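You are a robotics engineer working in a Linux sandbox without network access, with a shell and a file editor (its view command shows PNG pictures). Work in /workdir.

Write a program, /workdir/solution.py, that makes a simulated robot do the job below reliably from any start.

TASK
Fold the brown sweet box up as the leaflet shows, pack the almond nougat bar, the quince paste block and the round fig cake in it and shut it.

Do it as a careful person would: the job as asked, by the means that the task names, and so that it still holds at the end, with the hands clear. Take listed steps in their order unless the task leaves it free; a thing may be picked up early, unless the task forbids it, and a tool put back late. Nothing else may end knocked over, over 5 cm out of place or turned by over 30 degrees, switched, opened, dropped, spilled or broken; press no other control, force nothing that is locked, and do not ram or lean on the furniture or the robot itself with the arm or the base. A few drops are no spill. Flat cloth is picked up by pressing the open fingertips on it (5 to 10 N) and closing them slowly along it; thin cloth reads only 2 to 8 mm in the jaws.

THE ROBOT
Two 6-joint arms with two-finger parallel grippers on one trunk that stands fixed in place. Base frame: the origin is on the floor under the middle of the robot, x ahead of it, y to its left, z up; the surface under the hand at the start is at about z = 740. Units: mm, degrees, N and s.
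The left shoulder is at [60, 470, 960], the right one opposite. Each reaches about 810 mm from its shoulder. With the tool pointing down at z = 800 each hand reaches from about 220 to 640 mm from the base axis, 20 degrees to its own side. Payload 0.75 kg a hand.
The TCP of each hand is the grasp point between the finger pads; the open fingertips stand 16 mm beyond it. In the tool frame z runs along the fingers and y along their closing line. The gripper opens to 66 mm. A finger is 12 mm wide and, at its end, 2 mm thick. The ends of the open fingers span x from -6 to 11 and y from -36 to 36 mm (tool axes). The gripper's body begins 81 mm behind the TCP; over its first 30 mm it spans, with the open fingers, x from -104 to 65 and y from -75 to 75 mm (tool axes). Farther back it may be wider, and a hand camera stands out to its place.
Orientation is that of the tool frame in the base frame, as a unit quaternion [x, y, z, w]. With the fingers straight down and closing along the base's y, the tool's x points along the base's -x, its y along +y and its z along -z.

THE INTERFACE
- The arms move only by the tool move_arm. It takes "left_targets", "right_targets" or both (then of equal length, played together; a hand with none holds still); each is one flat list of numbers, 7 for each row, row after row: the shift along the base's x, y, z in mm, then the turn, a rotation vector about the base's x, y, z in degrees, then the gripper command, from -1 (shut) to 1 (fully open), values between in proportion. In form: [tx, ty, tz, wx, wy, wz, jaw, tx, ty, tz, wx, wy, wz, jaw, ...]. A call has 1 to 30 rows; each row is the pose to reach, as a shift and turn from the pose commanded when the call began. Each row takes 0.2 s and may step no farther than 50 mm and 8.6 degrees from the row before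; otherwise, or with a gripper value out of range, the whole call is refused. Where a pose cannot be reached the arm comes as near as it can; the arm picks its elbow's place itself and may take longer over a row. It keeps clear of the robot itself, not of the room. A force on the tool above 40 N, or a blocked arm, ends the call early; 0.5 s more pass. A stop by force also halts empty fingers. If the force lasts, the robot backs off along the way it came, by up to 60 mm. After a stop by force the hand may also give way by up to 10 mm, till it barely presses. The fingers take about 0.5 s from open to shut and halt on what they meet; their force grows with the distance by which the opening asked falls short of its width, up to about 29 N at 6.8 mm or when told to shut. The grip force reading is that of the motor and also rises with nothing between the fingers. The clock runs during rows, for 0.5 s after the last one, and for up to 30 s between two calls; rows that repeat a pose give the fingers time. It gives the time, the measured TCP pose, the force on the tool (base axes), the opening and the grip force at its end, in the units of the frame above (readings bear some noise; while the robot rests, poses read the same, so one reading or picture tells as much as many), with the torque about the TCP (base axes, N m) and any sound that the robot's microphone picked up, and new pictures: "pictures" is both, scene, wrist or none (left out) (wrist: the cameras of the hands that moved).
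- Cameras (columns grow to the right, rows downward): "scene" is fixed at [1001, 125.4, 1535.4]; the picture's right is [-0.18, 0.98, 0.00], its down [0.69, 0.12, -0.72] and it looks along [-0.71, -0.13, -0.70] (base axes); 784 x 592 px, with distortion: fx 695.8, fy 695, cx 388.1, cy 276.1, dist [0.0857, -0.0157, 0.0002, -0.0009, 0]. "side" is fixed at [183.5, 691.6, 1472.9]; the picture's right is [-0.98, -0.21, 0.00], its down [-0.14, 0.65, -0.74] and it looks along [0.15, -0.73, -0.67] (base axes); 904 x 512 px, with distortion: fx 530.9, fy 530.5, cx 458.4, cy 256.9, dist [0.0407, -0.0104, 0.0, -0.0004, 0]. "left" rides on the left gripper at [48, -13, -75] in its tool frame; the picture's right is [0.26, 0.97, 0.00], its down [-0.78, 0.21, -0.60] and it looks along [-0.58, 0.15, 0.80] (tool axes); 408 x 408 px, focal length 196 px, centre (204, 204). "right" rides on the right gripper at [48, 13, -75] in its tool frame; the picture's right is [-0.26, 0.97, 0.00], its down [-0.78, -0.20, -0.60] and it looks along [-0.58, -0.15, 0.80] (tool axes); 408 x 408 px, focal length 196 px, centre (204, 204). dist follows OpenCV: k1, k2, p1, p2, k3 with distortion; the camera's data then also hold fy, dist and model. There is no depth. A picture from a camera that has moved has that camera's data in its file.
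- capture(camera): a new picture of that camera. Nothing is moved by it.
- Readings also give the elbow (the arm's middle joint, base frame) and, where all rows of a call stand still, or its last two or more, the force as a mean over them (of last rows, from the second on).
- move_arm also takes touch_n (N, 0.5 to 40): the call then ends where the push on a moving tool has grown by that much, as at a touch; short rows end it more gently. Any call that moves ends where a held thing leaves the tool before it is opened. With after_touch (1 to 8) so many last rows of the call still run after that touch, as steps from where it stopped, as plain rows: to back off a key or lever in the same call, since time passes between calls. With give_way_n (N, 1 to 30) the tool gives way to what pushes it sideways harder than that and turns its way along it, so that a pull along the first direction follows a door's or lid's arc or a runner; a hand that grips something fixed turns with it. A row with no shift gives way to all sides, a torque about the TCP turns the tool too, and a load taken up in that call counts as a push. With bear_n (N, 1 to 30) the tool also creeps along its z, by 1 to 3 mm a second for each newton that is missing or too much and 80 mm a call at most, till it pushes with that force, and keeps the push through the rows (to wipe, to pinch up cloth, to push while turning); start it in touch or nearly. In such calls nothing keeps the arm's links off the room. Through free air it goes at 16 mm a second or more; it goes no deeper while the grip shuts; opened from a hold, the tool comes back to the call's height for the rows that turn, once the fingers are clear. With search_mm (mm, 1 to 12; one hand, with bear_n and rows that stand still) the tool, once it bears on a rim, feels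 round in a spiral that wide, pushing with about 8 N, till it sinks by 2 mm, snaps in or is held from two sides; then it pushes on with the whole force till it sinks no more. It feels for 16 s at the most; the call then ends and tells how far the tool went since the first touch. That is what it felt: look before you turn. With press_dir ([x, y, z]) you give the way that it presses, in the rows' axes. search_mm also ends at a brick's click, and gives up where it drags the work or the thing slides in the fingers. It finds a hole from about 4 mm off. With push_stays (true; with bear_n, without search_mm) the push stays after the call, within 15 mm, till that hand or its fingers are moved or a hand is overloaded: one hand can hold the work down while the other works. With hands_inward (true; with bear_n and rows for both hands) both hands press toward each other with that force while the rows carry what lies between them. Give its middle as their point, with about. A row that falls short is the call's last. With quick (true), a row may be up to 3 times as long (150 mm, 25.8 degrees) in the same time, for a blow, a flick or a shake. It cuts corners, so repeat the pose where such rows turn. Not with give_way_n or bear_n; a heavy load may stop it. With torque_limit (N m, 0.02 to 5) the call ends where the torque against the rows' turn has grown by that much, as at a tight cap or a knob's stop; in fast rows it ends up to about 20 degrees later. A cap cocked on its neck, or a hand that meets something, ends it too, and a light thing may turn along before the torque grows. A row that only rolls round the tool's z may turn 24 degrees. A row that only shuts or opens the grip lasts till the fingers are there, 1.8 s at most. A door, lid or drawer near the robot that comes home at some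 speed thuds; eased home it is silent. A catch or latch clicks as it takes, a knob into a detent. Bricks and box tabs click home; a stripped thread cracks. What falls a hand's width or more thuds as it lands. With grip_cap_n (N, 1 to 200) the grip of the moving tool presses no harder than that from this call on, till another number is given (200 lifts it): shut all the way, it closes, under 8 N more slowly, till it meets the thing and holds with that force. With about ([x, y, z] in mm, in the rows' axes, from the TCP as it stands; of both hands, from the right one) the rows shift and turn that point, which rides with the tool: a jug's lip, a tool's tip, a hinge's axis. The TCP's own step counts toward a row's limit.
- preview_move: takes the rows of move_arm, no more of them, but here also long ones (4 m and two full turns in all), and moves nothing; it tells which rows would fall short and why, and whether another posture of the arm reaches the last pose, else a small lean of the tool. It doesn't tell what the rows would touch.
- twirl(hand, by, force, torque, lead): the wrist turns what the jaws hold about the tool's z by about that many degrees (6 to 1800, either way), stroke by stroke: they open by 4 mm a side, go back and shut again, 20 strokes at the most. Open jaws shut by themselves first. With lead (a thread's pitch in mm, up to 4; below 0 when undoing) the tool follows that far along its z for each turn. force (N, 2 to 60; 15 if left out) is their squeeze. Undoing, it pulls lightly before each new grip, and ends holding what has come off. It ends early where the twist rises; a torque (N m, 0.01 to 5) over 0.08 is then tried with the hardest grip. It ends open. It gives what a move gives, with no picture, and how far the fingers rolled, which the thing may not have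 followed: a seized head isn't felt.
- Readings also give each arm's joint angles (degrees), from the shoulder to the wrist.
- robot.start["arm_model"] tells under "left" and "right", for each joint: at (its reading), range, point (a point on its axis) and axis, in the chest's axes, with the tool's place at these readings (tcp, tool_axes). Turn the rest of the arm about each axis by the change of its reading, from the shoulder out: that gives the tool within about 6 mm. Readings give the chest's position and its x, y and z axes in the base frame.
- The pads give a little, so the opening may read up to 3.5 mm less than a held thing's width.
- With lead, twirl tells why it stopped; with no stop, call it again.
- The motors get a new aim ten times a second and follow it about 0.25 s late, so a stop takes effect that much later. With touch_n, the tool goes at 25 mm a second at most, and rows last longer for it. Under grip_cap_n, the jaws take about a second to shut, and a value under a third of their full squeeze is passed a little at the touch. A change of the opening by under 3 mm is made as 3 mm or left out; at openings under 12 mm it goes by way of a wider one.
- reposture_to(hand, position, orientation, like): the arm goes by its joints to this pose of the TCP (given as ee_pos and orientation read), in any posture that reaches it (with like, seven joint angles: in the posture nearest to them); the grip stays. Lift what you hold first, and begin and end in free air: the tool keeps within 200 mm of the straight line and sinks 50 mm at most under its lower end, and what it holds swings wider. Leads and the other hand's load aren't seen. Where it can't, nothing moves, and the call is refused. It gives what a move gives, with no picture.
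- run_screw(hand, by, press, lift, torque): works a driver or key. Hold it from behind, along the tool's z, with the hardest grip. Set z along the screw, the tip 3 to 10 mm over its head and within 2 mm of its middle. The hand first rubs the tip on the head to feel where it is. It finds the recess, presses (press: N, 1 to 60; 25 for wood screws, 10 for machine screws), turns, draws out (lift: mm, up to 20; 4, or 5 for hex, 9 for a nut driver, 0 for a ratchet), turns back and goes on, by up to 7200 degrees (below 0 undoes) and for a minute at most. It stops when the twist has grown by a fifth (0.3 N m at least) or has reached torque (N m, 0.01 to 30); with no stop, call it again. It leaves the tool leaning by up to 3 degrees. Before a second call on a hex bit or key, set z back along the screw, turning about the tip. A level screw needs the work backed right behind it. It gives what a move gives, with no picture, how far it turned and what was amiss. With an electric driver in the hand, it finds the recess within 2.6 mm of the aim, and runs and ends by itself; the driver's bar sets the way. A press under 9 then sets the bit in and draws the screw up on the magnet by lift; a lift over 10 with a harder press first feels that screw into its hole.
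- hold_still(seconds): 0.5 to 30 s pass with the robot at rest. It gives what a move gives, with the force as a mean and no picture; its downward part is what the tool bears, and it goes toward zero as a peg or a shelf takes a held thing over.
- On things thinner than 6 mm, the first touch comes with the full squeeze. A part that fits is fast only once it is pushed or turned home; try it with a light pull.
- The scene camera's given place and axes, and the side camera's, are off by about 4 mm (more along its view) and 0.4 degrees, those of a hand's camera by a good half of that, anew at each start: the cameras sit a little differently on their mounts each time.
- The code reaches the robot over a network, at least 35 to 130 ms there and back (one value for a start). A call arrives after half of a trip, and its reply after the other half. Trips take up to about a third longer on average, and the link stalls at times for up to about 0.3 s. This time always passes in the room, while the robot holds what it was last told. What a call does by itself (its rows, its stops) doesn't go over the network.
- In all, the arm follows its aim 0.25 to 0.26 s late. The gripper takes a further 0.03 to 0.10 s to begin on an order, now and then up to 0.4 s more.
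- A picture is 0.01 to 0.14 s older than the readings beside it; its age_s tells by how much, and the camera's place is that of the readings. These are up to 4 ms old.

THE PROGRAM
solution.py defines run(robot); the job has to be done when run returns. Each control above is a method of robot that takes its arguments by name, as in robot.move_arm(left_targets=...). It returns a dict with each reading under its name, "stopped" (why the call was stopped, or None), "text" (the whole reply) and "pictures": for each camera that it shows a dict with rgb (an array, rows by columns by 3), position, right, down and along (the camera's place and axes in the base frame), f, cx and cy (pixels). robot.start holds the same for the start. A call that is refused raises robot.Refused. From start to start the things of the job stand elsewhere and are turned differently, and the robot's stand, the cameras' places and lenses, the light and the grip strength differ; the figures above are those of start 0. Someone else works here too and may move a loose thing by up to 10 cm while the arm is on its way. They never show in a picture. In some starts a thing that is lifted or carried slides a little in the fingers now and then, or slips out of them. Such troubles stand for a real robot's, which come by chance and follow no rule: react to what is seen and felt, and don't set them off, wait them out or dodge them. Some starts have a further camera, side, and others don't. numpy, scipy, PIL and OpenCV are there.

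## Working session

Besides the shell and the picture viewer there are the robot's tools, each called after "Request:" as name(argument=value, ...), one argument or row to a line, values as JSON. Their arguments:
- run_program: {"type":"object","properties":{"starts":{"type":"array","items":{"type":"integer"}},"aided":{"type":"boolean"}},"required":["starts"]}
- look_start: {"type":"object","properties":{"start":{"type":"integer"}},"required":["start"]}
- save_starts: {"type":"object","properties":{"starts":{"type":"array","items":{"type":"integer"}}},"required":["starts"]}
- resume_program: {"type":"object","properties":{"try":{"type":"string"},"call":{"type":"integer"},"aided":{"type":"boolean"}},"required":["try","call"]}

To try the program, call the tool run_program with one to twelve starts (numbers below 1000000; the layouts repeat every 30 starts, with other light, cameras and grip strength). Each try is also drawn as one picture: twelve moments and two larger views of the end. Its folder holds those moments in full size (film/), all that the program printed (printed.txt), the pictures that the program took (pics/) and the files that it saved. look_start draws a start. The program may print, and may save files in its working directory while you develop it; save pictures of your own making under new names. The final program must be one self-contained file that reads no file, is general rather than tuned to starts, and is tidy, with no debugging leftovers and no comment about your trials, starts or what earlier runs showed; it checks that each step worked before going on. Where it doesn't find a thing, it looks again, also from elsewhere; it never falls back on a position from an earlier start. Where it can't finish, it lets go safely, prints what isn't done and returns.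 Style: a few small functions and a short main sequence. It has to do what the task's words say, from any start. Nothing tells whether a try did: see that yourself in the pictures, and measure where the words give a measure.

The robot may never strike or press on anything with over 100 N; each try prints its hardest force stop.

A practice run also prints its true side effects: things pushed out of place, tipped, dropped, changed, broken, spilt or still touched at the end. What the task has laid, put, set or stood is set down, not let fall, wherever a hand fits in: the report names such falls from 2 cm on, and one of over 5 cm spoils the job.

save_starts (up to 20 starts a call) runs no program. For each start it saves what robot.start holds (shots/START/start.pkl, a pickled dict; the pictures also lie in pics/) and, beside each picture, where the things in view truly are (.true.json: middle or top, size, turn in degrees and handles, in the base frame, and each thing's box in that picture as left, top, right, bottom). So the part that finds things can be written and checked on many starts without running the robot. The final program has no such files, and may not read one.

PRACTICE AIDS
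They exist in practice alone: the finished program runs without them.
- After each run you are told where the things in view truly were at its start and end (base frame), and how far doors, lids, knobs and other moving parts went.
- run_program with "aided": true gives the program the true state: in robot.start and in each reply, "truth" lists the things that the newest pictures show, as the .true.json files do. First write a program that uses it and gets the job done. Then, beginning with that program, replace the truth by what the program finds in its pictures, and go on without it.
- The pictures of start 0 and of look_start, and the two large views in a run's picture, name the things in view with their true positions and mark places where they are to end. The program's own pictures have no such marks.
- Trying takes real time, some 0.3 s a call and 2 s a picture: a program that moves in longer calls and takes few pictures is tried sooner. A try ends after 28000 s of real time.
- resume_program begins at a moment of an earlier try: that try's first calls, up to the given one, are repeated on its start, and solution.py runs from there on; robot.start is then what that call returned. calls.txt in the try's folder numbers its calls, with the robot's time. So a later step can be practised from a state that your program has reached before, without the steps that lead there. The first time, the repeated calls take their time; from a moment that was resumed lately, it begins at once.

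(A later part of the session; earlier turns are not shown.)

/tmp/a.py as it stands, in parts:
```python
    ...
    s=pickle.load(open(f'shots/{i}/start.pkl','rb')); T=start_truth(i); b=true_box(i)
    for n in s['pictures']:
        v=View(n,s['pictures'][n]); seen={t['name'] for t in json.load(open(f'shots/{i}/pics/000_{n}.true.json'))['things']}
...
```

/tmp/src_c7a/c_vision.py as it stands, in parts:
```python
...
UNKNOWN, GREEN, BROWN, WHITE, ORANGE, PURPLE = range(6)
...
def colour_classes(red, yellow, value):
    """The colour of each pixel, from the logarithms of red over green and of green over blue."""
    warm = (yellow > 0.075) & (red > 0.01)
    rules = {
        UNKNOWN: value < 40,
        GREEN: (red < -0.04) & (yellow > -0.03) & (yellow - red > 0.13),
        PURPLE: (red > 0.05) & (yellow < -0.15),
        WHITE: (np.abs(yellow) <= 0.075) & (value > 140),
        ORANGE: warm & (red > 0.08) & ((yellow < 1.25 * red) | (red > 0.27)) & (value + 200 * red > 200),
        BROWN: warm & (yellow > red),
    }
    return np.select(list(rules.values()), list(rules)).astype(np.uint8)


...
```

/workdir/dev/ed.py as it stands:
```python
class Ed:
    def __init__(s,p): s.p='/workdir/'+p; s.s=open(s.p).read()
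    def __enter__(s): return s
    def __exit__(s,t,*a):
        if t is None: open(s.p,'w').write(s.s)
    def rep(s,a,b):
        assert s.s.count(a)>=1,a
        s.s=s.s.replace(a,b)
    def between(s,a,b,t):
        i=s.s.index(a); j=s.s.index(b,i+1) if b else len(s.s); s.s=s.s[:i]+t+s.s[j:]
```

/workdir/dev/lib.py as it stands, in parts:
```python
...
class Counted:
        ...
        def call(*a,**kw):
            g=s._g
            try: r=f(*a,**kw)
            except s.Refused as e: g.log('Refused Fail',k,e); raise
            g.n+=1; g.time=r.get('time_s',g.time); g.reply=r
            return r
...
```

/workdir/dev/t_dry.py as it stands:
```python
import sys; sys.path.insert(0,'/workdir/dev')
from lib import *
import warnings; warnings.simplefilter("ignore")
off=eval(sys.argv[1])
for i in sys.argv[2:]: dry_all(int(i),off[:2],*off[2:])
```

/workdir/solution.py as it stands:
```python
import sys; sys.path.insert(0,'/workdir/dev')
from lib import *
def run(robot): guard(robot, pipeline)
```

View /workdir/m1.png

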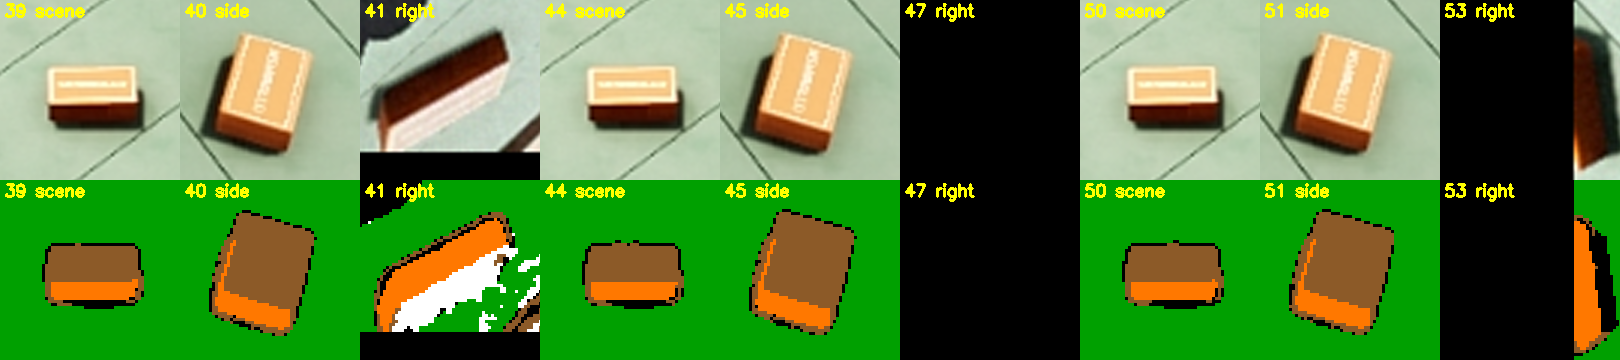

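```bash
cd /workdir && sed -i "s/    for n in s\['pictures'\]:/    T['lid']={'centre':b[:3],'yaw':b[5]}\n    for n in s['pictures']:/" /tmp/a.py && python /tmp/a.py
```

```text
[[  3.     0.     0.     0.17   0.03 249.     3.  ]
 [  5.     3.     0.    -0.04  -0.1   89.     0.  ]
 [  6.     0.     0.     0.03  -0.03  86.     0.  ]
 [  8.     0.     0.     0.17   0.32 250.     2.  ]
 [  8.     3.     0.     0.23   0.41 249.     2.  ]
 [ 25.     3.     0.     0.21   0.26 252.     2.  ]
 [ 26.     0.     0.     0.14   0.06 246.     3.  ]
 [ 32.     0.     0.     0.09   0.16 254.     2.  ]
 [ 34.     0.     0.    -0.05  -0.07  83.     0.  ]
 [ 35.     3.     0.     0.    -0.02 100.     0.  ]
 [ 36.     3.     0.    -0.06  -0.14  87.     0.  ]
 [ 45.     0.     0.     0.03   0.05 222.     3.  ]
 [ 45.     3.     0.     0.06   0.1  254.     2.  ]
 [ 48.     0.     0.     0.04   0.08 223.     3.  ]
 [ 50.     0.     0.     0.11   0.23 251.     2.  ]
 [ 50.     3.     0.     0.15   0.37 248.     2.  ]
 [ 53.     0.     0.     0.08   0.07 236.     3.  ]
 [ 60.     3.     0.     0.05   0.02  99.     0.  ]
 [ 66.     0.     0.     0.     0.   252.     3.  ]]
```

View /workdir/m1.png

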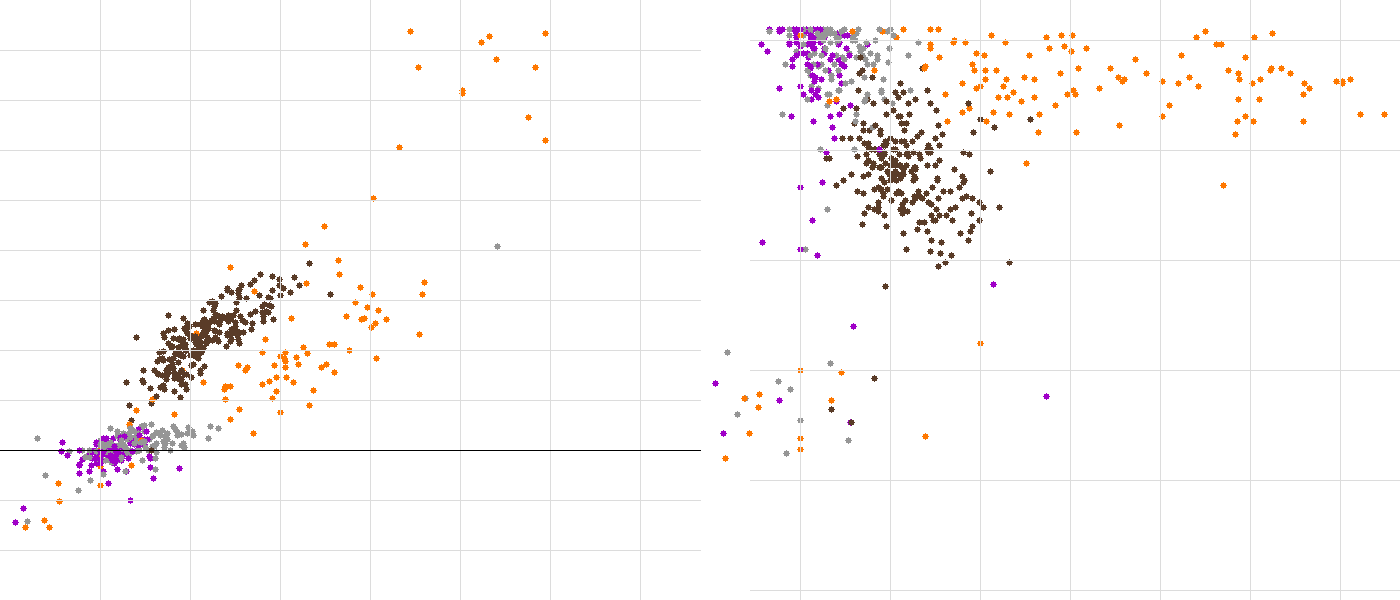

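```bash
cd /workdir && python dev/t_find.py scene,side | cut -c1-400 & cd /workdir; sleep 3; python - <<'EOF'
import sys; sys.path.insert(0,'dev')
from ed import Ed
with Ed('src/c_vision.py') as e:
    e.rep('''        ORANGE: warm & (red > 0.08) & ((yellow < 1.25 * red) | (red > 0.27)) & (value + 200 * red > 200),
''','''        ORANGE: warm & (reddish & (value + 200 * red > 200) | (value + 100 * red > 254)),
''')
    e.rep('''    rules = {''','''    reddish = (red > 0.08) & ((yellow < 1.25 * red) | (red > 0.27))
    rules = {''')
EOF
python dev/t_find.py scene,side | cut -c1-400; wait
```

```text
almond nougat bar fit pct [56.6 69.9 80.4 86.2] err [ 4.1 13.4  1.   3.   0.8  0.9] bad [(4, 0.49, 532, -70), (9, 0.47, 406, -21), (13, 0.47, 483, -62), (22, 0.65, 704, 2), (33, 0.41, 607, 62), (63, 0.52, 498, 22)]
quince paste block fit pct [40.  62.9 70.4 76.6] err [ 4.  12.6  2.   9.   0.7  0.8] bad [(8, 0.41, 755, 48), (45, 0.34, 334, 3), (50, 0.38, 277, 49)]
round fig cake fit pct [53.8 66.9 77.5 82.5] err [ 4.2 13.9  0.   0.   0.7  0.8] bad [(59, 0.38, 737, 0), (68, 0.4, 880, 0)]
blank fit pct [55.2 65.6 75.7 80.8] err [ 6.9 14.7  1.3  3.2  3.6 12.7  0.1  0.6] bad []
105.59742307662964
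almond nougat bar fit pct [56.6 69.9 80.4 86.2] err [ 4.1 13.4  1.   3.   0.8  0.9] bad [(4, 0.49, 532, -70), (9, 0.47, 406, -21), (13, 0.47, 483, -62), (22, 0.65, 704, 2), (33, 0.41, 607, 62), (63, 0.52, 498, 22)]
quince paste block fit pct [40.  68.2 76.5 81.6] err [ 4.1 12.6  2.   6.   0.7  0.8] bad []
round fig cake fit pct [53.8 66.9 77.5 82.5] err [ 4.2 13.9  0.   0.   0.7  0.8] bad [(59, 0.38, 737, 0), (68, 0.4, 880, 0)]
blank fit pct [55.2 65.6 75.7 80.8] err [ 6.9 14.7  1.3  3.2  3.6 12.7  0.1  0.6] bad []
104.72678899765015
```

```bash
cd /workdir
python dev/t_dry.py 0,0 8 2>&1 | cut -c1-250 | tail -12; python dev/smoke.py 60
```

```text
== 8 edge 194.0 182.0;  fig [430. 379.]->[520. 380.];  paste [ 764. -363.]->[ 600. -570.] lean 46 t16.4;dry 301 folding the near wing r [88. 64. 33.] q [ 39.  39.  92.  36.  30. 112.] {'rB:top': 5, 'rB:inner': 5}
dry 428 shutting the lid r [  3. -86.  63.] q [ 35.  31. 115.  92.  39.  46.] {'lB:lid': -13}
dry 430 shutting the lid r [  3. -71. 117.] q [ 48.  26.  91.  13.  51. 131.] {'lB:lid': -13}
dry 431 shutting the lid r [ -1. -74.  59.] q [ 48.  32.  95.  15.  43. 128.] {'lB:lid': -15}
dry 434 shutting the lid r [ -0. -90.  58.] q [ 51.  36.  85.  -0.  59. 141.] {'lB:lid': -15}
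dry 437 shutting the lid l [ 6. 78. 87.] q [46. 27. 97. 22. 41. 31.] {'lB:lid': -14}
dry ok 442
smoke ok 61
```

Request:
run_program(
  starts=[1,5,6,7,8,10,11,12,13,14,19,25],
  aided=true,
)

```text
start 1: the program ran to its end; ended at 954 s after 516 calls; force stops 0; side effects: none; picture: runs/047_start1/film.png
truly, at the start (base frame, mm): brown sweet box middle [349.0, -60.0, 741.0], turned 33.0 degrees; almond nougat bar middle [299.0, -426.0, 750.0], turned -89.0 degrees; brown sweet box inside top [348.0, -59.0, 743.0], turned 33.0 degrees; quince paste block middle [528.0, -368.0, 751.0], turned -9.0 degrees; round fig cake middle [339.0, 373.0, 751.0], turned -82.0 degrees; brown sweet box back wall middle [282.0, 43.0, 741.0], turned to -0.0 degrees (shut 90.0, open 0.0); brown sweet box left back ear middle [183.0, -22.0, 741.0], turned to 0.0 degrees (shut 90.0, open 0.0); brown sweet box right back ear middle [381.0, 107.0, 741.0], turned to 0.0 degrees (shut 90.0, open 0.0); brown sweet box left side middle [250.0, -125.0, 741.0], turned to 0.0 degrees (shut 90.0, open 0.0); brown sweet box lid middle [217.0, 142.0, 741.0], turned to -0.0 degrees (shut 90.0, open 0.0); brown sweet box right side middle [448.0, 5.0, 741.0], turned to 0.0 degrees (shut 90.0, open 0.0); brown sweet box left front ear middle [318.0, -227.0, 741.0], turned to -0.0 degrees (shut 90.0, open 0.0); brown sweet box inner wall middle [449.0, -213.0, 741.0], turned to -0.0 degrees (shut 90.0, open 0.0); brown sweet box left lid wing middle [125.0, 85.0, 741.0], turned to 0.0 degrees (shut 90.0, open 0.0); brown sweet box wall top middle [433.0, -188.0, 741.0], turned to -0.0 degrees (shut 90.0, open 0.0); brown sweet box right lid wing middle [305.0, 204.0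, 741.0], turned to 0.0 degrees (shut 90.0, open 0.0)
truly, at the end (base frame, mm): brown sweet box middle [364.0, 1.0, 741.0], turned 1.0 degrees; almond nougat bar middle [396.0, 1.0, 753.0], turned -90.0 degrees; brown sweet box inside top [364.0, 2.0, 743.0], turned 1.0 degrees; quince paste block middle [334.0, -34.0, 754.0], turned -90.0 degrees; round fig cake middle [334.0, 49.0, 754.0], turned -78.0 degrees; brown sweet box wall top middle [366.0, -93.0, 795.0], turned to 87.7 degrees (shut 90.0, open 0.0); brown sweet box front wall middle [366.0, -96.0, 768.0], turned to 89.5 degrees (shut 90.0, open 0.0); brown sweet box inner wall middle [366.0, -89.0, 769.0], turned to 92.7 degrees (shut 90.0, open 0.0); brown sweet box back wall middle [363.0, 98.0, 768.0], turned to 88.4 degrees (shut 90.0, open 0.0); brown sweet box lid flap middle [365.0, -85.0, 768.0], turned to 85.8 degrees (shut 90.0, open 0.0); brown sweet box left back ear middle [301.0, 93.0, 768.0], turned to 89.5 degrees (shut 90.0, open 0.0); brown sweet box right front ear middle [428.0, -92.0, 768.0], turned to 89.6 degrees (shut 90.0, open 0.0); brown sweet box right back ear middle [426.0, 95.0, 768.0], turned to 89.5 degrees (shut 90.0, open 0.0); brown sweet box lid middle [364.0, 7.0, 792.0], turned to 92.9 degrees (shut 90.0, open 0.0); brown sweet box left side middle [273.0, 0.0, 768.0], turned to 90.1 degrees (shut 90.0, open 0.0); brown sweet box left lid wing middle [279.0, 3.0, 771.0], turned to 93.9 degrees (shut 90.0, open 0.0)
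truly, parts that move: brown sweet box back wall turns from 90 (shut) to 0 (open) degrees: -0 at the start, -1.1 to 90.5 on the way, 88.4 at the end; brown sweet box left back ear turns from 90 (shut) to 0 (open) degrees: 0 at the start, -37.2 to 152.8 on the way, 89.5 at the end; brown sweet box right back ear turns from 90 (shut) to 0 (open) degrees: 0 at the start, -54.5 to 148.4 on the way, 89.5 at the end; brown sweet box left side turns from 90 (shut) to 0 (open) degrees: 0 at the start, 0 to 149.1 on the way, 90.1 at the end; brown sweet box lid turns from 90 (shut) to 0 (open) degrees: -0 at the start, -3.1 to 92.9 on the way, 92.9 at the end; brown sweet box right side turns from 90 (shut) to 0 (open) degrees: 0 at the start, 0 to 153.8 on the way, 89.5 at the end; brown sweet box left front ear turns from 90 (shut) to 0 (open) degrees: -0 at the start, -37.3 to 135.3 on the way, 89.6 at the end; brown sweet box inner wall turns from 90 (shut) to 0 (open) degrees: -0 at the start, -0 to 112.1 on the way, 92.7 at the end

start 5: the program ran to its end; ended at 697 s after 373 calls; force stops 1, the hardest at 40 N; side effects: none; picture: runs/047_start5/film.png
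truly, at the start (base frame, mm): brown sweet box middle [413.0, -74.0, 741.0], turned 30.0 degrees; almond nougat bar middle [388.0, -320.0, 750.0], turned 37.0 degrees; brown sweet box inside top [413.0, -72.0, 743.0], turned 30.0 degrees; quince paste block middle [673.0, -253.0, 751.0], turned 159.0 degrees; round fig cake middle [394.0, 382.0, 751.0], turned 34.0 degrees; brown sweet box left front ear middle [374.0, -239.0, 741.0], turned to -0.0 degrees (shut 90.0, open 0.0); brown sweet box inner wall middle [506.0, -231.0, 741.0], turned to -0.0 degrees (shut 90.0, open 0.0); brown sweet box wall top middle [491.0, -206.0, 741.0], turned to -0.0 degrees (shut 90.0, open 0.0); brown sweet box front wall middle [476.0, -180.0, 741.0], turned to -0.0 degrees (shut 90.0, open 0.0); brown sweet box lid middle [291.0, 134.0, 741.0], turned to -0.0 degrees (shut 90.0, open 0.0); brown sweet box left side middle [312.0, -133.0, 741.0], turned to 0.0 degrees (shut 90.0, open 0.0); brown sweet box back wall middle [351.0, 33.0, 741.0], turned to -0.0 degrees (shut 90.0, open 0.0); brown sweet box right lid wing middle [382.0, 192.0, 741.0], turned to 0.0 degrees (shut 90.0, open 0.0); brown sweet box right back ear middle [453.0, 92.0, 741.0], turned to 0.0 degrees (shut 90.0, open 0.0); brown sweet box right front ear middle [577.0, -119.0, 741.0], turned to -0.0 degrees (shut 90.0, open 0.0); brown sweet box left lid wing middle [196.0, 83.0, 741.0], turned to 0.0 degrees (shut 90.0, open 0.0)
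truly, at the end (base frame, mm): brown sweet box middle [405.0, 5.0, 742.0], turned 3.0 degrees; almond nougat bar middle [402.0, -442.0, 750.0], turned 37.0 degrees; brown sweet box inside top [405.0, 7.0, 743.0], turned 3.0 degrees; quince paste block middle [607.0, -421.0, 751.0], turned 158.0 degrees; round fig cake middle [395.0, 471.0, 751.0], turned 34.0 degrees; brown sweet box lid flap middle [385.0, 359.0, 742.0], turned to 0.0 degrees (shut 90.0, open 0.0); brown sweet box lid middle [391.0, 246.0, 741.0], turned to 0.0 degrees (shut 90.0, open 0.0); brown sweet box left lid wing middle [283.0, 244.0, 742.0], turned to 0.1 degrees (shut 90.0, open 0.0); brown sweet box right lid wing middle [499.0, 256.0, 742.0], turned to 0.1 degrees (shut 90.0, open 0.0); brown sweet box back wall middle [398.0, 128.0, 742.0], turned to -0.0 degrees (shut 90.0, open 0.0); brown sweet box left back ear middle [338.0, 96.0, 767.0], turned to 88.0 degrees (shut 90.0, open 0.0); brown sweet box wall top middle [410.0, -88.0, 795.0], turned to 80.3 degrees (shut 90.0, open 0.0); brown sweet box front wall middle [410.0, -91.0, 768.0], turned to 89.6 degrees (shut 90.0, open 0.0); brown sweet box right back ear middle [461.0, 105.0, 767.0], turned to 84.0 degrees (shut 90.0, open 0.0); brown sweet box inner wall middle [410.0, -84.0, 770.0], turned to 98.8 degrees (shut 90.0, open 0.0); brown sweet box left side middle [314.0, 0.0, 768.0], turned to 91.4 degrees (shut 90.0, open 0.0)
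truly, parts that move: brown sweet box left front ear turns from 90 (shut) to 0 (open) degrees: -0 at the start, -49.4 to 135.1 on the way, 89.6 at the end; brown sweet box inner wall turns from 90 (shut) to 0 (open) degrees: -0 at the start, -0 to 110.1 on the way, 98.8 at the end; brown sweet box wall top turns from 90 (shut) to 0 (open) degrees: -0 at the start, -0 to 97.2 on the way, 80.3 at the end; brown sweet box front wall turns from 90 (shut) to 0 (open) degrees: -0 at the start, -0.9 to 93.5 on the way, 89.6 at the end; brown sweet box lid turns from 90 (shut) to 0 (open) degrees: -0 at the start, -0 to 0.2 on the way, 0 at the end; brown sweet box left side turns from 90 (shut) to 0 (open) degrees: 0 at the start, 0 to 152.2 on the way, 91.4 at the end; brown sweet box back wall turns from 90 (shut) to 0 (open) degrees: -0 at the start, -1.3 to 6.4 on the way, -0 at the end; brown sweet box right lid wing turns from 90 (shut) to 0 (open) degrees: 0 at the start, 0 to 0.1 on the way, 0.1 at the end
NOT DONE rolling in the inner wall

start 6: the program ran to its end; ended at 860 s after 461 calls; force stops 0; side effects: none; picture: runs/047_start6/film.png
truly, at the start (base frame, mm): brown sweet box middle [371.0, 5.0, 741.0], turned 17.0 degrees; almond nougat bar middle [253.0, -414.0, 750.0], turned -140.0 degrees; brown sweet box inside top [371.0, 6.0, 743.0], turned 17.0 degrees; quince paste block middle [533.0, -410.0, 751.0], turned 126.0 degrees; round fig cake middle [490.0, 460.0, 751.0], turned -57.0 degrees; brown sweet box back wall middle [334.0, 122.0, 741.0], turned to -0.0 degrees (shut 90.0, open 0.0); brown sweet box left back ear middle [222.0, 86.0, 741.0], turned to 0.0 degrees (shut 90.0, open 0.0); brown sweet box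 right back ear middle [447.0, 157.0, 741.0], turned to 0.0 degrees (shut 90.0, open 0.0); brown sweet box lid middle [298.0, 235.0, 741.0], turned to 0.0 degrees (shut 90.0, open 0.0); brown sweet box left side middle [258.0, -31.0, 741.0], turned to 0.0 degrees (shut 90.0, open 0.0); brown sweet box right side middle [484.0, 40.0, 741.0], turned to 0.0 degrees (shut 90.0, open 0.0); brown sweet box left lid wing middle [195.0, 206.0, 741.0], turned to 0.0 degrees (shut 90.0, open 0.0); brown sweet box right lid wing middle [400.0, 271.0, 741.0], turned to 0.0 degrees (shut 90.0, open 0.0); brown sweet box inner wall middle [426.0, -169.0, 741.0], turned to -0.0 degrees (shut 90.0, open 0.0); brown sweet box wall top middle [417.0, -141.0, 741.0], turned to -0.0 degrees (shut 90.0, open 0.0); brown sweet box left front ear middle [295.0, -148.0, 741.0], turned to -0.0 degrees (shut 90.0, open 0.0)
truly, at the end (base frame, mm): brown sweet box middle [373.0, 0.0, 741.0], turned 0.0 degrees; almond nougat bar middle [405.0, 1.0, 753.0], turned -90.0 degrees; brown sweet box inside top [373.0, 2.0, 743.0], turned 0.0 degrees; quince paste block middle [342.0, -34.0, 754.0], turned 89.0 degrees; round fig cake middle [342.0, 47.0, 754.0], turned -57.0 degrees; brown sweet box wall top middle [373.0, -94.0, 795.0], turned to 89.5 degrees (shut 90.0, open 0.0); brown sweet box back wall middle [373.0, 97.0, 768.0], turned to 87.7 degrees (shut 90.0, open 0.0); brown sweet box front wall middle [373.0, -97.0, 768.0], turned to 89.5 degrees (shut 90.0, open 0.0); brown sweet box left back ear middle [311.0, 93.0, 768.0], turned to 89.5 degrees (shut 90.0, open 0.0); brown sweet box inner wall middle [373.0, -90.0, 768.0], turned to 90.9 degrees (shut 90.0, open 0.0); brown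 sweet box lid flap middle [373.0, -86.0, 768.0], turned to 84.6 degrees (shut 90.0, open 0.0); brown sweet box right back ear middle [436.0, 93.0, 768.0], turned to 89.5 degrees (shut 90.0, open 0.0); brown sweet box right front ear middle [436.0, -93.0, 768.0], turned to 89.6 degrees (shut 90.0, open 0.0); brown sweet box lid middle [373.0, 7.0, 792.0], turned to 93.8 degrees (shut 90.0, open 0.0); brown sweet box left lid wing middle [288.0, 4.0, 771.0], turned to 93.6 degrees (shut 90.0, open 0.0); brown sweet box left side middle [282.0, 0.0, 768.0], turned to 89.8 degrees (shut 90.0, open 0.0)
truly, parts that move: brown sweet box back wall turns from 90 (shut) to 0 (open) degrees: -0 at the start, -0.1 to 90.5 on the way, 87.7 at the end; brown sweet box left back ear turns from 90 (shut) to 0 (open) degrees: 0 at the start, -48.3 to 153.7 on the way, 89.5 at the end; brown sweet box right back ear turns from 90 (shut) to 0 (open) degrees: 0 at the start, -32.9 to 146.9 on the way, 89.5 at the end; brown sweet box lid turns from 90 (shut) to 0 (open) degrees: 0 at the start, -3.1 to 93.8 on the way, 93.8 at the end; brown sweet box left side turns from 90 (shut) to 0 (open) degrees: 0 at the start, 0 to 151.9 on the way, 89.8 at the end; brown sweet box right side turns from 90 (shut) to 0 (open) degrees: 0 at the start, 0 to 148.2 on the way, 89.5 at the end; brown sweet box left lid wing turns from 90 (shut) to 0 (open) degrees: 0 at the start, 0 to 160.3 on the way, 93.6 at the end; brown sweet box right lid wing turns from 90 (shut) to 0 (open) degrees: 0 at the start, 0 to 159.3 on the way, 92.7 at the end

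start 7: the program ran to its end; ended at 837 s after 441 calls; force stops 0; side effects: none; picture: runs/047_start7/film.png
truly, at the start (base frame, mm): brown sweet box middle [342.0, -158.0, 741.0], turned 9.0 degrees; almond nougat bar middle [503.0, -428.0, 750.0], turned 130.0 degrees; brown sweet box inside top [342.0, -156.0, 743.0], turned 9.0 degrees; quince paste block middle [390.0, -574.0, 751.0], turned -63.0 degrees; round fig cake middle [659.0, 297.0, 751.0], turned 19.0 degrees; brown sweet box inner wall middle [370.0, -338.0, 741.0], turned to -0.0 degrees (shut 90.0, open 0.0); brown sweet box back wall middle [323.0, -36.0, 741.0], turned to -0.0 degrees (shut 90.0, open 0.0); brown sweet box lid middle [306.0, 81.0, 741.0], turned to -0.0 degrees (shut 90.0, open 0.0); brown sweet box wall top middle [365.0, -309.0, 741.0], turned to -0.0 degrees (shut 90.0, open 0.0); brown sweet box right back ear middle [440.0, -19.0, 741.0], turned to 0.0 degrees (shut 90.0, open 0.0); brown sweet box right lid wing middle [412.0, 100.0, 741.0], turned to 0.0 degrees (shut 90.0, open 0.0); brown sweet box front wall middle [361.0, -280.0, 741.0], turned to -0.0 degrees (shut 90.0, open 0.0); brown sweet box left back ear middle [207.0, -55.0, 741.0], turned to 0.0 degrees (shut 90.0, open 0.0); brown sweet box left lid wing middle [198.0, 68.0, 741.0], turned to 0.0 degrees (shut 90.0, open 0.0); brown sweet box left front ear middle [244.0, -297.0, 741.0], turned to -0.0 degrees (shut 90.0, open 0.0); brown sweet box right front ear middle [477.0, -261.0, 741.0], turned to -0.0 degrees (shut 90.0, open 0.0)
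truly, at the end (base frame, mm): brown sweet box middle [358.0, -1.0, 741.0], turned 1.0 degrees; almond nougat bar middle [391.0, 0.0, 753.0], turned 90.0 degrees; brown sweet box inside top [358.0, 1.0, 743.0], turned 1.0 degrees; quince paste block middle [327.0, -36.0, 754.0], turned -89.0 degrees; round fig cake middle [324.0, 46.0, 754.0], turned -4.0 degrees; brown sweet box wall top middle [360.0, -94.0, 794.0], turned to 90.8 degrees (shut 90.0, open 0.0); brown sweet box front wall middle [360.0, -98.0, 768.0], turned to 89.5 degrees (shut 90.0, open 0.0); brown sweet box back wall middle [356.0, 97.0, 768.0], turned to 88.4 degrees (shut 90.0, open 0.0); brown sweet box inner wall middle [360.0, -91.0, 768.0], turned to 89.6 degrees (shut 90.0, open 0.0); brown sweet box left back ear middle [293.0, 91.0, 768.0], turned to 89.5 degrees (shut 90.0, open 0.0); brown sweet box lid flap middle [360.0, -87.0, 767.0], turned to 85.2 degrees (shut 90.0, open 0.0); brown sweet box right back ear middle [418.0, 94.0, 768.0], turned to 89.5 degrees (shut 90.0, open 0.0); brown sweet box lid middle [358.0, 6.0, 792.0], turned to 93.3 degrees (shut 90.0, open 0.0); brown sweet box left side middle [266.0, -3.0, 768.0], turned to 89.5 degrees (shut 90.0, open 0.0); brown sweet box left lid wing middle [272.0, 1.0, 771.0], turned to 93.7 degrees (shut 90.0, open 0.0); brown sweet box right lid wing middle [443.0, 5.0, 771.0], turned to 94.2 degrees (shut 90.0, open 0.0)
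truly, parts that move: brown sweet box inner wall turns from 90 (shut) to 0 (open) degrees: -0 at the start, -0 to 111.1 on the way, 89.6 at the end; brown sweet box back wall turns from 90 (shut) to 0 (open) degrees: -0 at the start, -0.7 to 90.5 on the way, 88.4 at the end; brown sweet box lid turns from 90 (shut) to 0 (open) degrees: -0 at the start, -3.2 to 93.3 on the way, 93.3 at the end; brown sweet box wall top turns from 90 (shut) to 0 (open) degrees: -0 at the start, -0 to 96.4 on the way, 90.8 at the end; brown sweet box right back ear turns from 90 (shut) to 0 (open) degrees: 0 at the start, -37.3 to 148.1 on the way, 89.5 at the end; brown sweet box right lid wing turns from 90 (shut) to 0 (open) degrees: 0 at the start, 0 to 161.4 on the way, 94.2 at the end; brown sweet box front wall turns from 90 (shut) to 0 (open) degrees: -0 at the start, -0.5 to 92.6 on the way, 89.5 at the end; brown sweet box left back ear turns from 90 (shut) to 0 (open) degrees: 0 at the start, -54.1 to 147.8 on the way, 89.5 at the end

start 8: the program ran to its end; ended at 890 s after 459 calls; force stops 0; side effects: none; picture: runs/047_start8/film.png
truly, at the start (base frame, mm): brown sweet box middle [446.0, -137.0, 741.0], turned 31.0 degrees; almond nougat bar middle [509.0, -474.0, 750.0], turned -123.0 degrees; brown sweet box inside top [445.0, -136.0, 743.0], turned 31.0 degrees; quince paste block middle [764.0, -363.0, 751.0], turned -128.0 degrees; round fig cake middle [430.0, 379.0, 751.0], turned -171.0 degrees; brown sweet box lid middle [321.0, 69.0, 741.0], turned to 0.0 degrees (shut 90.0, open 0.0); brown sweet box right lid wing middle [412.0, 128.0, 741.0], turned to 0.0 degrees (shut 90.0, open 0.0); brown sweet box back wall middle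 [382.0, -32.0, 741.0], turned to -0.0 degrees (shut 90.0, open 0.0); brown sweet box lid flap middle [262.0, 166.0, 741.0], turned to 0.0 degrees (shut 90.0, open 0.0); brown sweet box left lid wing middle [227.0, 17.0, 741.0], turned to 0.0 degrees (shut 90.0, open 0.0); brown sweet box right back ear middle [484.0, 29.0, 741.0], turned to 0.0 degrees (shut 90.0, open 0.0); brown sweet box left front ear middle [409.0, -303.0, 741.0], turned to -0.0 degrees (shut 90.0, open 0.0); brown sweet box left back ear middle [282.0, -93.0, 741.0], turned to 0.0 degrees (shut 90.0, open 0.0); brown sweet box inner wall middle [541.0, -293.0, 741.0], turned to -0.0 degrees (shut 90.0, open 0.0); brown sweet box wall top middle [526.0, -268.0, 741.0], turned to -0.0 degrees (shut 90.0, open 0.0); brown sweet box front wall middle [510.0, -242.0, 741.0], turned to -0.0 degrees (shut 90.0, open 0.0)
truly, at the end (base frame, mm): brown sweet box middle [356.0, 3.0, 741.0], turned 0.0 degrees; almond nougat bar middle [388.0, 3.0, 753.0], turned -91.0 degrees; brown sweet box inside top [356.0, 5.0, 743.0], turned 0.0 degrees; quince paste block middle [323.0, -32.0, 754.0], turned -91.0 degrees; round fig cake middle [325.0, 52.0, 754.0], turned -172.0 degrees; brown sweet box wall top middle [356.0, -90.0, 795.0], turned to 88.5 degrees (shut 90.0, open 0.0); brown sweet box back wall middle [357.0, 100.0, 768.0], turned to 89.2 degrees (shut 90.0, open 0.0); brown sweet box left back ear middle [295.0, 97.0, 768.0], turned to 89.6 degrees (shut 90.0, open 0.0); brown sweet box front wall middle [356.0, -93.0, 768.0], turned to 89.5 degrees (shut 90.0, open 0.0); brown sweet box right back ear middle [420.0, 96.0, 768.0], turned to 89.6 degrees (shut 90.0, open 0.0); brown sweet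 box inner wall middle [356.0, -87.0, 769.0], turned to 92.0 degrees (shut 90.0, open 0.0); brown sweet box lid flap middle [356.0, -83.0, 766.0], turned to 85.9 degrees (shut 90.0, open 0.0); brown sweet box right front ear middle [418.0, -90.0, 768.0], turned to 89.6 degrees (shut 90.0, open 0.0); brown sweet box lid middle [357.0, 9.0, 791.0], turned to 92.7 degrees (shut 90.0, open 0.0); brown sweet box left lid wing middle [271.0, 7.0, 770.0], turned to 93.6 degrees (shut 90.0, open 0.0); brown sweet box left side middle [265.0, 4.0, 768.0], turned to 89.5 degrees (shut 90.0, open 0.0)
truly, parts that move: brown sweet box lid turns from 90 (shut) to 0 (open) degrees: 0 at the start, -3.1 to 92.7 on the way, 92.7 at the end; brown sweet box right lid wing turns from 90 (shut) to 0 (open) degrees: 0 at the start, 0 to 158.9 on the way, 92.7 at the end; brown sweet box back wall turns from 90 (shut) to 0 (open) degrees: -0 at the start, -1 to 90.5 on the way, 89.2 at the end; brown sweet box lid flap turns from 90 (shut) to 0 (open) degrees: 0 at the start, 0 to 119.8 on the way, 85.9 at the end; brown sweet box left lid wing turns from 90 (shut) to 0 (open) degrees: 0 at the start, 0 to 159.8 on the way, 93.6 at the end; brown sweet box right back ear turns from 90 (shut) to 0 (open) degrees: 0 at the start, -53.8 to 148.1 on the way, 89.6 at the end; brown sweet box left front ear turns from 90 (shut) to 0 (open) degrees: -0 at the start, -52.9 to 136.3 on the way, 89.6 at the end; brown sweet box left back ear turns from 90 (shut) to 0 (open) degrees: 0 at the start, -52.8 to 145.8 on the way, 89.6 at the end

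start 10: the program ran to its end; ended at 820 s after 447 calls; force stops 0; side effects: none; picture: runs/047_start10/film.png
truly, at the start (base frame, mm): brown sweet box middle [466.0, -164.0, 741.0], turned 3.0 degrees; almond nougat bar middle [516.0, -417.0, 750.0], turned -2.0 degrees; brown sweet box inside top [466.0, -163.0, 743.0], turned 3.0 degrees; quince paste block middle [451.0, -516.0, 751.0], turned 177.0 degrees; round fig cake middle [618.0, 276.0, 751.0], turned 117.0 degrees; brown sweet box left lid wing middle [347.0, 75.0, 741.0], turned to 0.0 degrees (shut 90.0, open 0.0); brown sweet box left back ear middle [343.0, -48.0, 741.0], turned to 0.0 degrees (shut 90.0, open 0.0); brown sweet box lid middle [455.0, 77.0, 741.0], turned to 0.0 degrees (shut 90.0, open 0.0); brown sweet box back wall middle [460.0, -41.0, 741.0], turned to -0.0 degrees (shut 90.0, open 0.0); brown sweet box lid flap middle [449.0, 190.0, 741.0], turned to 0.0 degrees (shut 90.0, open 0.0); brown sweet box left side middle [348.0, -170.0, 741.0], turned to 0.0 degrees (shut 90.0, open 0.0); brown sweet box right lid wing middle [562.0, 85.0, 741.0], turned to 0.0 degrees (shut 90.0, open 0.0); brown sweet box left front ear middle [354.0, -293.0, 741.0], turned to -0.0 degrees (shut 90.0, open 0.0); brown sweet box inner wall middle [475.0, -347.0, 741.0], turned to -0.0 degrees (shut 90.0, open 0.0); brown sweet box right back ear middle [578.0, -36.0, 741.0], turned to 0.0 degrees (shut 90.0, open 0.0); brown sweet box wall top middle [474.0, -317.0, 741.0], turned to -0.0 degrees (shut 90.0, open 0.0)
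truly, at the end (base frame, mm): brown sweet box middle [364.0, -10.0, 741.0], turned -2.0 degrees; almond nougat bar middle [395.0, -12.0, 753.0], turned -92.0 degrees; brown sweet box inside top [364.0, -8.0, 743.0], turned -2.0 degrees; quince paste block middle [332.0, -43.0, 754.0], turned 88.0 degrees; round fig cake middle [334.0, 40.0, 754.0], turned 116.0 degrees; brown sweet box wall top middle [361.0, -103.0, 795.0], turned to 89.6 degrees (shut 90.0, open 0.0); brown sweet box front wall middle [361.0, -107.0, 768.0], turned to 89.5 degrees (shut 90.0, open 0.0); brown sweet box inner wall middle [361.0, -100.0, 768.0], turned to 90.8 degrees (shut 90.0, open 0.0); brown sweet box back wall middle [367.0, 87.0, 768.0], turned to 89.4 degrees (shut 90.0, open 0.0); brown sweet box lid flap middle [362.0, -96.0, 766.0], turned to 86.1 degrees (shut 90.0, open 0.0); brown sweet box right front ear middle [424.0, -105.0, 768.0], turned to 89.6 degrees (shut 90.0, open 0.0); brown sweet box left back ear middle [305.0, 86.0, 768.0], turned to 89.6 degrees (shut 90.0, open 0.0); brown sweet box right back ear middle [429.0, 82.0, 768.0], turned to 89.6 degrees (shut 90.0, open 0.0); brown sweet box lid middle [364.0, -4.0, 791.0], turned to 92.6 degrees (shut 90.0, open 0.0); brown sweet box left side middle [272.0, -7.0, 768.0], turned to 89.4 degrees (shut 90.0, open 0.0); brown sweet box left lid wing middle [278.0, -4.0, 770.0], turned to 93.1 degrees (shut 90.0, open 0.0)
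truly, parts that move: brown sweet box left lid wing turns from 90 (shut) to 0 (open) degrees: 0 at the start, 0 to 159.1 on the way, 93.1 at the end; brown sweet box left back ear turns from 90 (shut) to 0 (open) degrees: 0 at the start, -57.2 to 146.7 on the way, 89.6 at the end; brown sweet box lid turns from 90 (shut) to 0 (open) degrees: 0 at the start, -2 to 92.6 on the way, 92.6 at the end; brown sweet box back wall turns from 90 (shut) to 0 (open) degrees: -0 at the start, -0.6 to 90.5 on the way, 89.4 at the end; brown sweet box lid flap turns from 90 (shut) to 0 (open) degrees: 0 at the start, 0 to 118 on the way, 86.1 at the end; brown sweet box left side turns from 90 (shut) to 0 (open) degrees: 0 at the start, 0 to 154.4 on the way, 89.4 at the end; brown sweet box right lid wing turns from 90 (shut) to 0 (open) degrees: 0 at the start, 0 to 158.8 on the way, 92.5 at the end; brown sweet box left front ear turns from 90 (shut) to 0 (open) degrees: -0 at the start, -57.3 to 137.1 on the way, 89.6 at the end

start 11: the program ran to its end; ended at 927 s after 480 calls; force stops 0; side effects: none; picture: runs/047_start11/film.png
truly, at the start (base frame, mm): brown sweet box middle [433.0, -39.0, 741.0], turned 29.0 degrees; almond nougat bar middle [421.0, -295.0, 750.0], turned 148.0 degrees; brown sweet box inside top [432.0, -38.0, 743.0], turned 29.0 degrees; quince paste block middle [658.0, -247.0, 751.0], turned 0.0 degrees; round fig cake middle [476.0, 491.0, 751.0], turned -137.0 degrees; brown sweet box back wall middle [374.0, 69.0, 741.0], turned to -0.0 degrees (shut 90.0, open 0.0); brown sweet box lid middle [317.0, 173.0, 741.0], turned to 0.0 degrees (shut 90.0, open 0.0); brown sweet box left side middle [329.0, -96.0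, 741.0], turned to 0.0 degrees (shut 90.0, open 0.0); brown sweet box left lid wing middle [221.0, 124.0, 741.0], turned to 0.0 degrees (shut 90.0, open 0.0); brown sweet box left front ear middle [388.0, -203.0, 741.0], turned to -0.0 degrees (shut 90.0, open 0.0); brown sweet box left back ear middle [270.0, 12.0, 741.0], turned to 0.0 degrees (shut 90.0, open 0.0); brown sweet box right lid wing middle [410.0, 228.0, 741.0], turned to 0.0 degrees (shut 90.0, open 0.0); brown sweet box right back ear middle [478.0, 125.0, 741.0], turned to 0.0 degrees (shut 90.0, open 0.0); brown sweet box front wall middle [492.0, -147.0, 741.0], turned to -0.0 degrees (shut 90.0, open 0.0); brown sweet box lid flap middle [263.0, 272.0, 741.0], turned to 0.0 degrees (shut 90.0, open 0.0); brown sweet box wall top middle [506.0, -173.0, 741.0], turned to -0.0 degrees (shut 90.0, open 0.0)
truly, at the end (base frame, mm): brown sweet box middle [367.0, 6.0, 741.0], turned -1.0 degrees; almond nougat bar middle [399.0, 3.0, 753.0], turned 88.0 degrees; brown sweet box inside top [367.0, 8.0, 743.0], turned -1.0 degrees; quince paste block middle [333.0, -30.0, 754.0], turned -91.0 degrees; round fig cake middle [337.0, 53.0, 754.0], turned -140.0 degrees; brown sweet box wall top middle [366.0, -88.0, 795.0], turned to 88.5 degrees (shut 90.0, open 0.0); brown sweet box back wall middle [368.0, 103.0, 768.0], turned to 89.2 degrees (shut 90.0, open 0.0); brown sweet box left back ear middle [306.0, 100.0, 768.0], turned to 89.6 degrees (shut 90.0, open 0.0); brown sweet box front wall middle [366.0, -91.0, 768.0], turned to 89.5 degrees (shut 90.0, open 0.0); brown sweet box inner wall middle [366.0, -84.0, 769.0], turned to 92.0 degrees (shut 90.0, open 0.0); brown sweet box lid flap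 middle [366.0, -80.0, 767.0], turned to 86.2 degrees (shut 90.0, open 0.0); brown sweet box right back ear middle [431.0, 99.0, 768.0], turned to 89.6 degrees (shut 90.0, open 0.0); brown sweet box right front ear middle [429.0, -88.0, 768.0], turned to 89.6 degrees (shut 90.0, open 0.0); brown sweet box lid middle [367.0, 12.0, 792.0], turned to 92.5 degrees (shut 90.0, open 0.0); brown sweet box left lid wing middle [282.0, 10.0, 771.0], turned to 94.3 degrees (shut 90.0, open 0.0); brown sweet box left side middle [276.0, 7.0, 768.0], turned to 89.4 degrees (shut 90.0, open 0.0)
truly, parts that move: brown sweet box back wall turns from 90 (shut) to 0 (open) degrees: -0 at the start, -0.7 to 90.5 on the way, 89.2 at the end; brown sweet box lid turns from 90 (shut) to 0 (open) degrees: 0 at the start, -3.2 to 92.5 on the way, 92.5 at the end; brown sweet box left side turns from 90 (shut) to 0 (open) degrees: 0 at the start, 0 to 152.9 on the way, 89.4 at the end; brown sweet box left lid wing turns from 90 (shut) to 0 (open) degrees: 0 at the start, 0 to 161.2 on the way, 94.3 at the end; brown sweet box left front ear turns from 90 (shut) to 0 (open) degrees: -0 at the start, -52.1 to 135.8 on the way, 89.6 at the end; brown sweet box left back ear turns from 90 (shut) to 0 (open) degrees: 0 at the start, -52.1 to 146.9 on the way, 89.6 at the end; brown sweet box right lid wing turns from 90 (shut) to 0 (open) degrees: 0 at the start, 0 to 160.6 on the way, 93.5 at the end; brown sweet box right back ear turns from 90 (shut) to 0 (open) degrees: 0 at the start, -30.3 to 148.5 on the way, 89.6 at the end

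start 12: the program ran to its end; ended at 847 s after 452 calls; force stops 0; side effects: none; picture: runs/047_start12/film.png
truly, at the start (base frame, mm): brown sweet box middle [450.0, -44.0, 741.0], turned 4.0 degrees; almond nougat bar middle [362.0, -454.0, 750.0], turned 88.0 degrees; brown sweet box inside top [450.0, -42.0, 743.0], turned 4.0 degrees; quince paste block middle [580.0, -291.0, 751.0], turned 45.0 degrees; round fig cake middle [349.0, 408.0, 751.0], turned 70.0 degrees; brown sweet box left back ear middle [324.0, 70.0, 741.0], turned to 0.0 degrees (shut 90.0, open 0.0); brown sweet box left lid wing middle [325.0, 192.0, 741.0], turned to 0.0 degrees (shut 90.0, open 0.0); brown sweet box back wall middle [442.0, 79.0, 741.0], turned to -0.0 degrees (shut 90.0, open 0.0); brown sweet box left front ear middle [341.0, -175.0, 741.0], turned to -0.0 degrees (shut 90.0, open 0.0); brown sweet box lid middle [433.0, 197.0, 741.0], turned to 0.0 degrees (shut 90.0, open 0.0); brown sweet box inner wall middle [463.0, -226.0, 741.0], turned to -0.0 degrees (shut 90.0, open 0.0); brown sweet box wall top middle [461.0, -197.0, 741.0], turned to -0.0 degrees (shut 90.0, open 0.0); brown sweet box left side middle [333.0, -53.0, 741.0], turned to 0.0 degrees (shut 90.0, open 0.0); brown sweet box front wall middle [459.0, -167.0, 741.0], turned to -0.0 degrees (shut 90.0, open 0.0); brown sweet box right back ear middle [559.0, 87.0, 741.0], turned to 0.0 degrees (shut 90.0, open 0.0); brown sweet box right lid wing middle [540.0, 208.0, 741.0], turned to 0.0 degrees (shut 90.0, open 0.0)
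truly, at the end (base frame, mm): brown sweet box middle [364.0, -5.0, 741.0], turned -2.0 degrees; almond nougat bar middle [396.0, -10.0, 753.0], turned 88.0 degrees; brown sweet box inside top [364.0, -3.0, 743.0], turned -2.0 degrees; quince paste block middle [331.0, -37.0, 754.0], turned 89.0 degrees; round fig cake middle [334.0, 44.0, 754.0], turned 68.0 degrees; brown sweet box wall top middle [361.0, -98.0, 795.0], turned to 89.1 degrees (shut 90.0, open 0.0); brown sweet box front wall middle [361.0, -102.0, 768.0], turned to 89.5 degrees (shut 90.0, open 0.0); brown sweet box back wall middle [367.0, 93.0, 768.0], turned to 87.8 degrees (shut 90.0, open 0.0); brown sweet box inner wall middle [361.0, -95.0, 768.0], turned to 91.4 degrees (shut 90.0, open 0.0); brown sweet box left back ear middle [304.0, 90.0, 768.0], turned to 89.5 degrees (shut 90.0, open 0.0); brown sweet box lid flap middle [361.0, -91.0, 767.0], turned to 84.4 degrees (shut 90.0, open 0.0); brown sweet box right front ear middle [423.0, -100.0, 768.0], turned to 89.6 degrees (shut 90.0, open 0.0); brown sweet box right back ear middle [429.0, 87.0, 768.0], turned to 89.5 degrees (shut 90.0, open 0.0); brown sweet box lid middle [364.0, 2.0, 792.0], turned to 94.0 degrees (shut 90.0, open 0.0); brown sweet box left lid wing middle [278.0, 2.0, 771.0], turned to 93.4 degrees (shut 90.0, open 0.0); brown sweet box left side middle [272.0, -2.0, 768.0], turned to 89.9 degrees (shut 90.0, open 0.0)
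truly, parts that move: brown sweet box left back ear turns from 90 (shut) to 0 (open) degrees: 0 at the start, -48.1 to 153.3 on the way, 89.5 at the end; brown sweet box left lid wing turns from 90 (shut) to 0 (open) degrees: 0 at the start, 0 to 159.4 on the way, 93.4 at the end; brown sweet box back wall turns from 90 (shut) to 0 (open) degrees: -0 at the start, -0.1 to 90.5 on the way, 87.8 at the end; brown sweet box left front ear turns from 90 (shut) to 0 (open) degrees: -0 at the start, -48.2 to 136.5 on the way, 89.6 at the end; brown sweet box lid turns from 90 (shut) to 0 (open) degrees: 0 at the start, -3.1 to 94 on the way, 94 at the end; brown sweet box inner wall turns from 90 (shut) to 0 (open) degrees: -0 at the start, -0 to 114.2 on the way, 91.4 at the end; brown sweet box wall top turns from 90 (shut) to 0 (open) degrees: -0 at the start, -0.1 to 97.4 on the way, 89.1 at the end; brown sweet box left side turns from 90 (shut) to 0 (open) degrees: 0 at the start, 0 to 151.8 on the way, 89.9 at the end

start 13: the program ran to its end; ended at 780 s after 431 calls; force stops 0; side effects: none; picture: runs/047_start13/film.png
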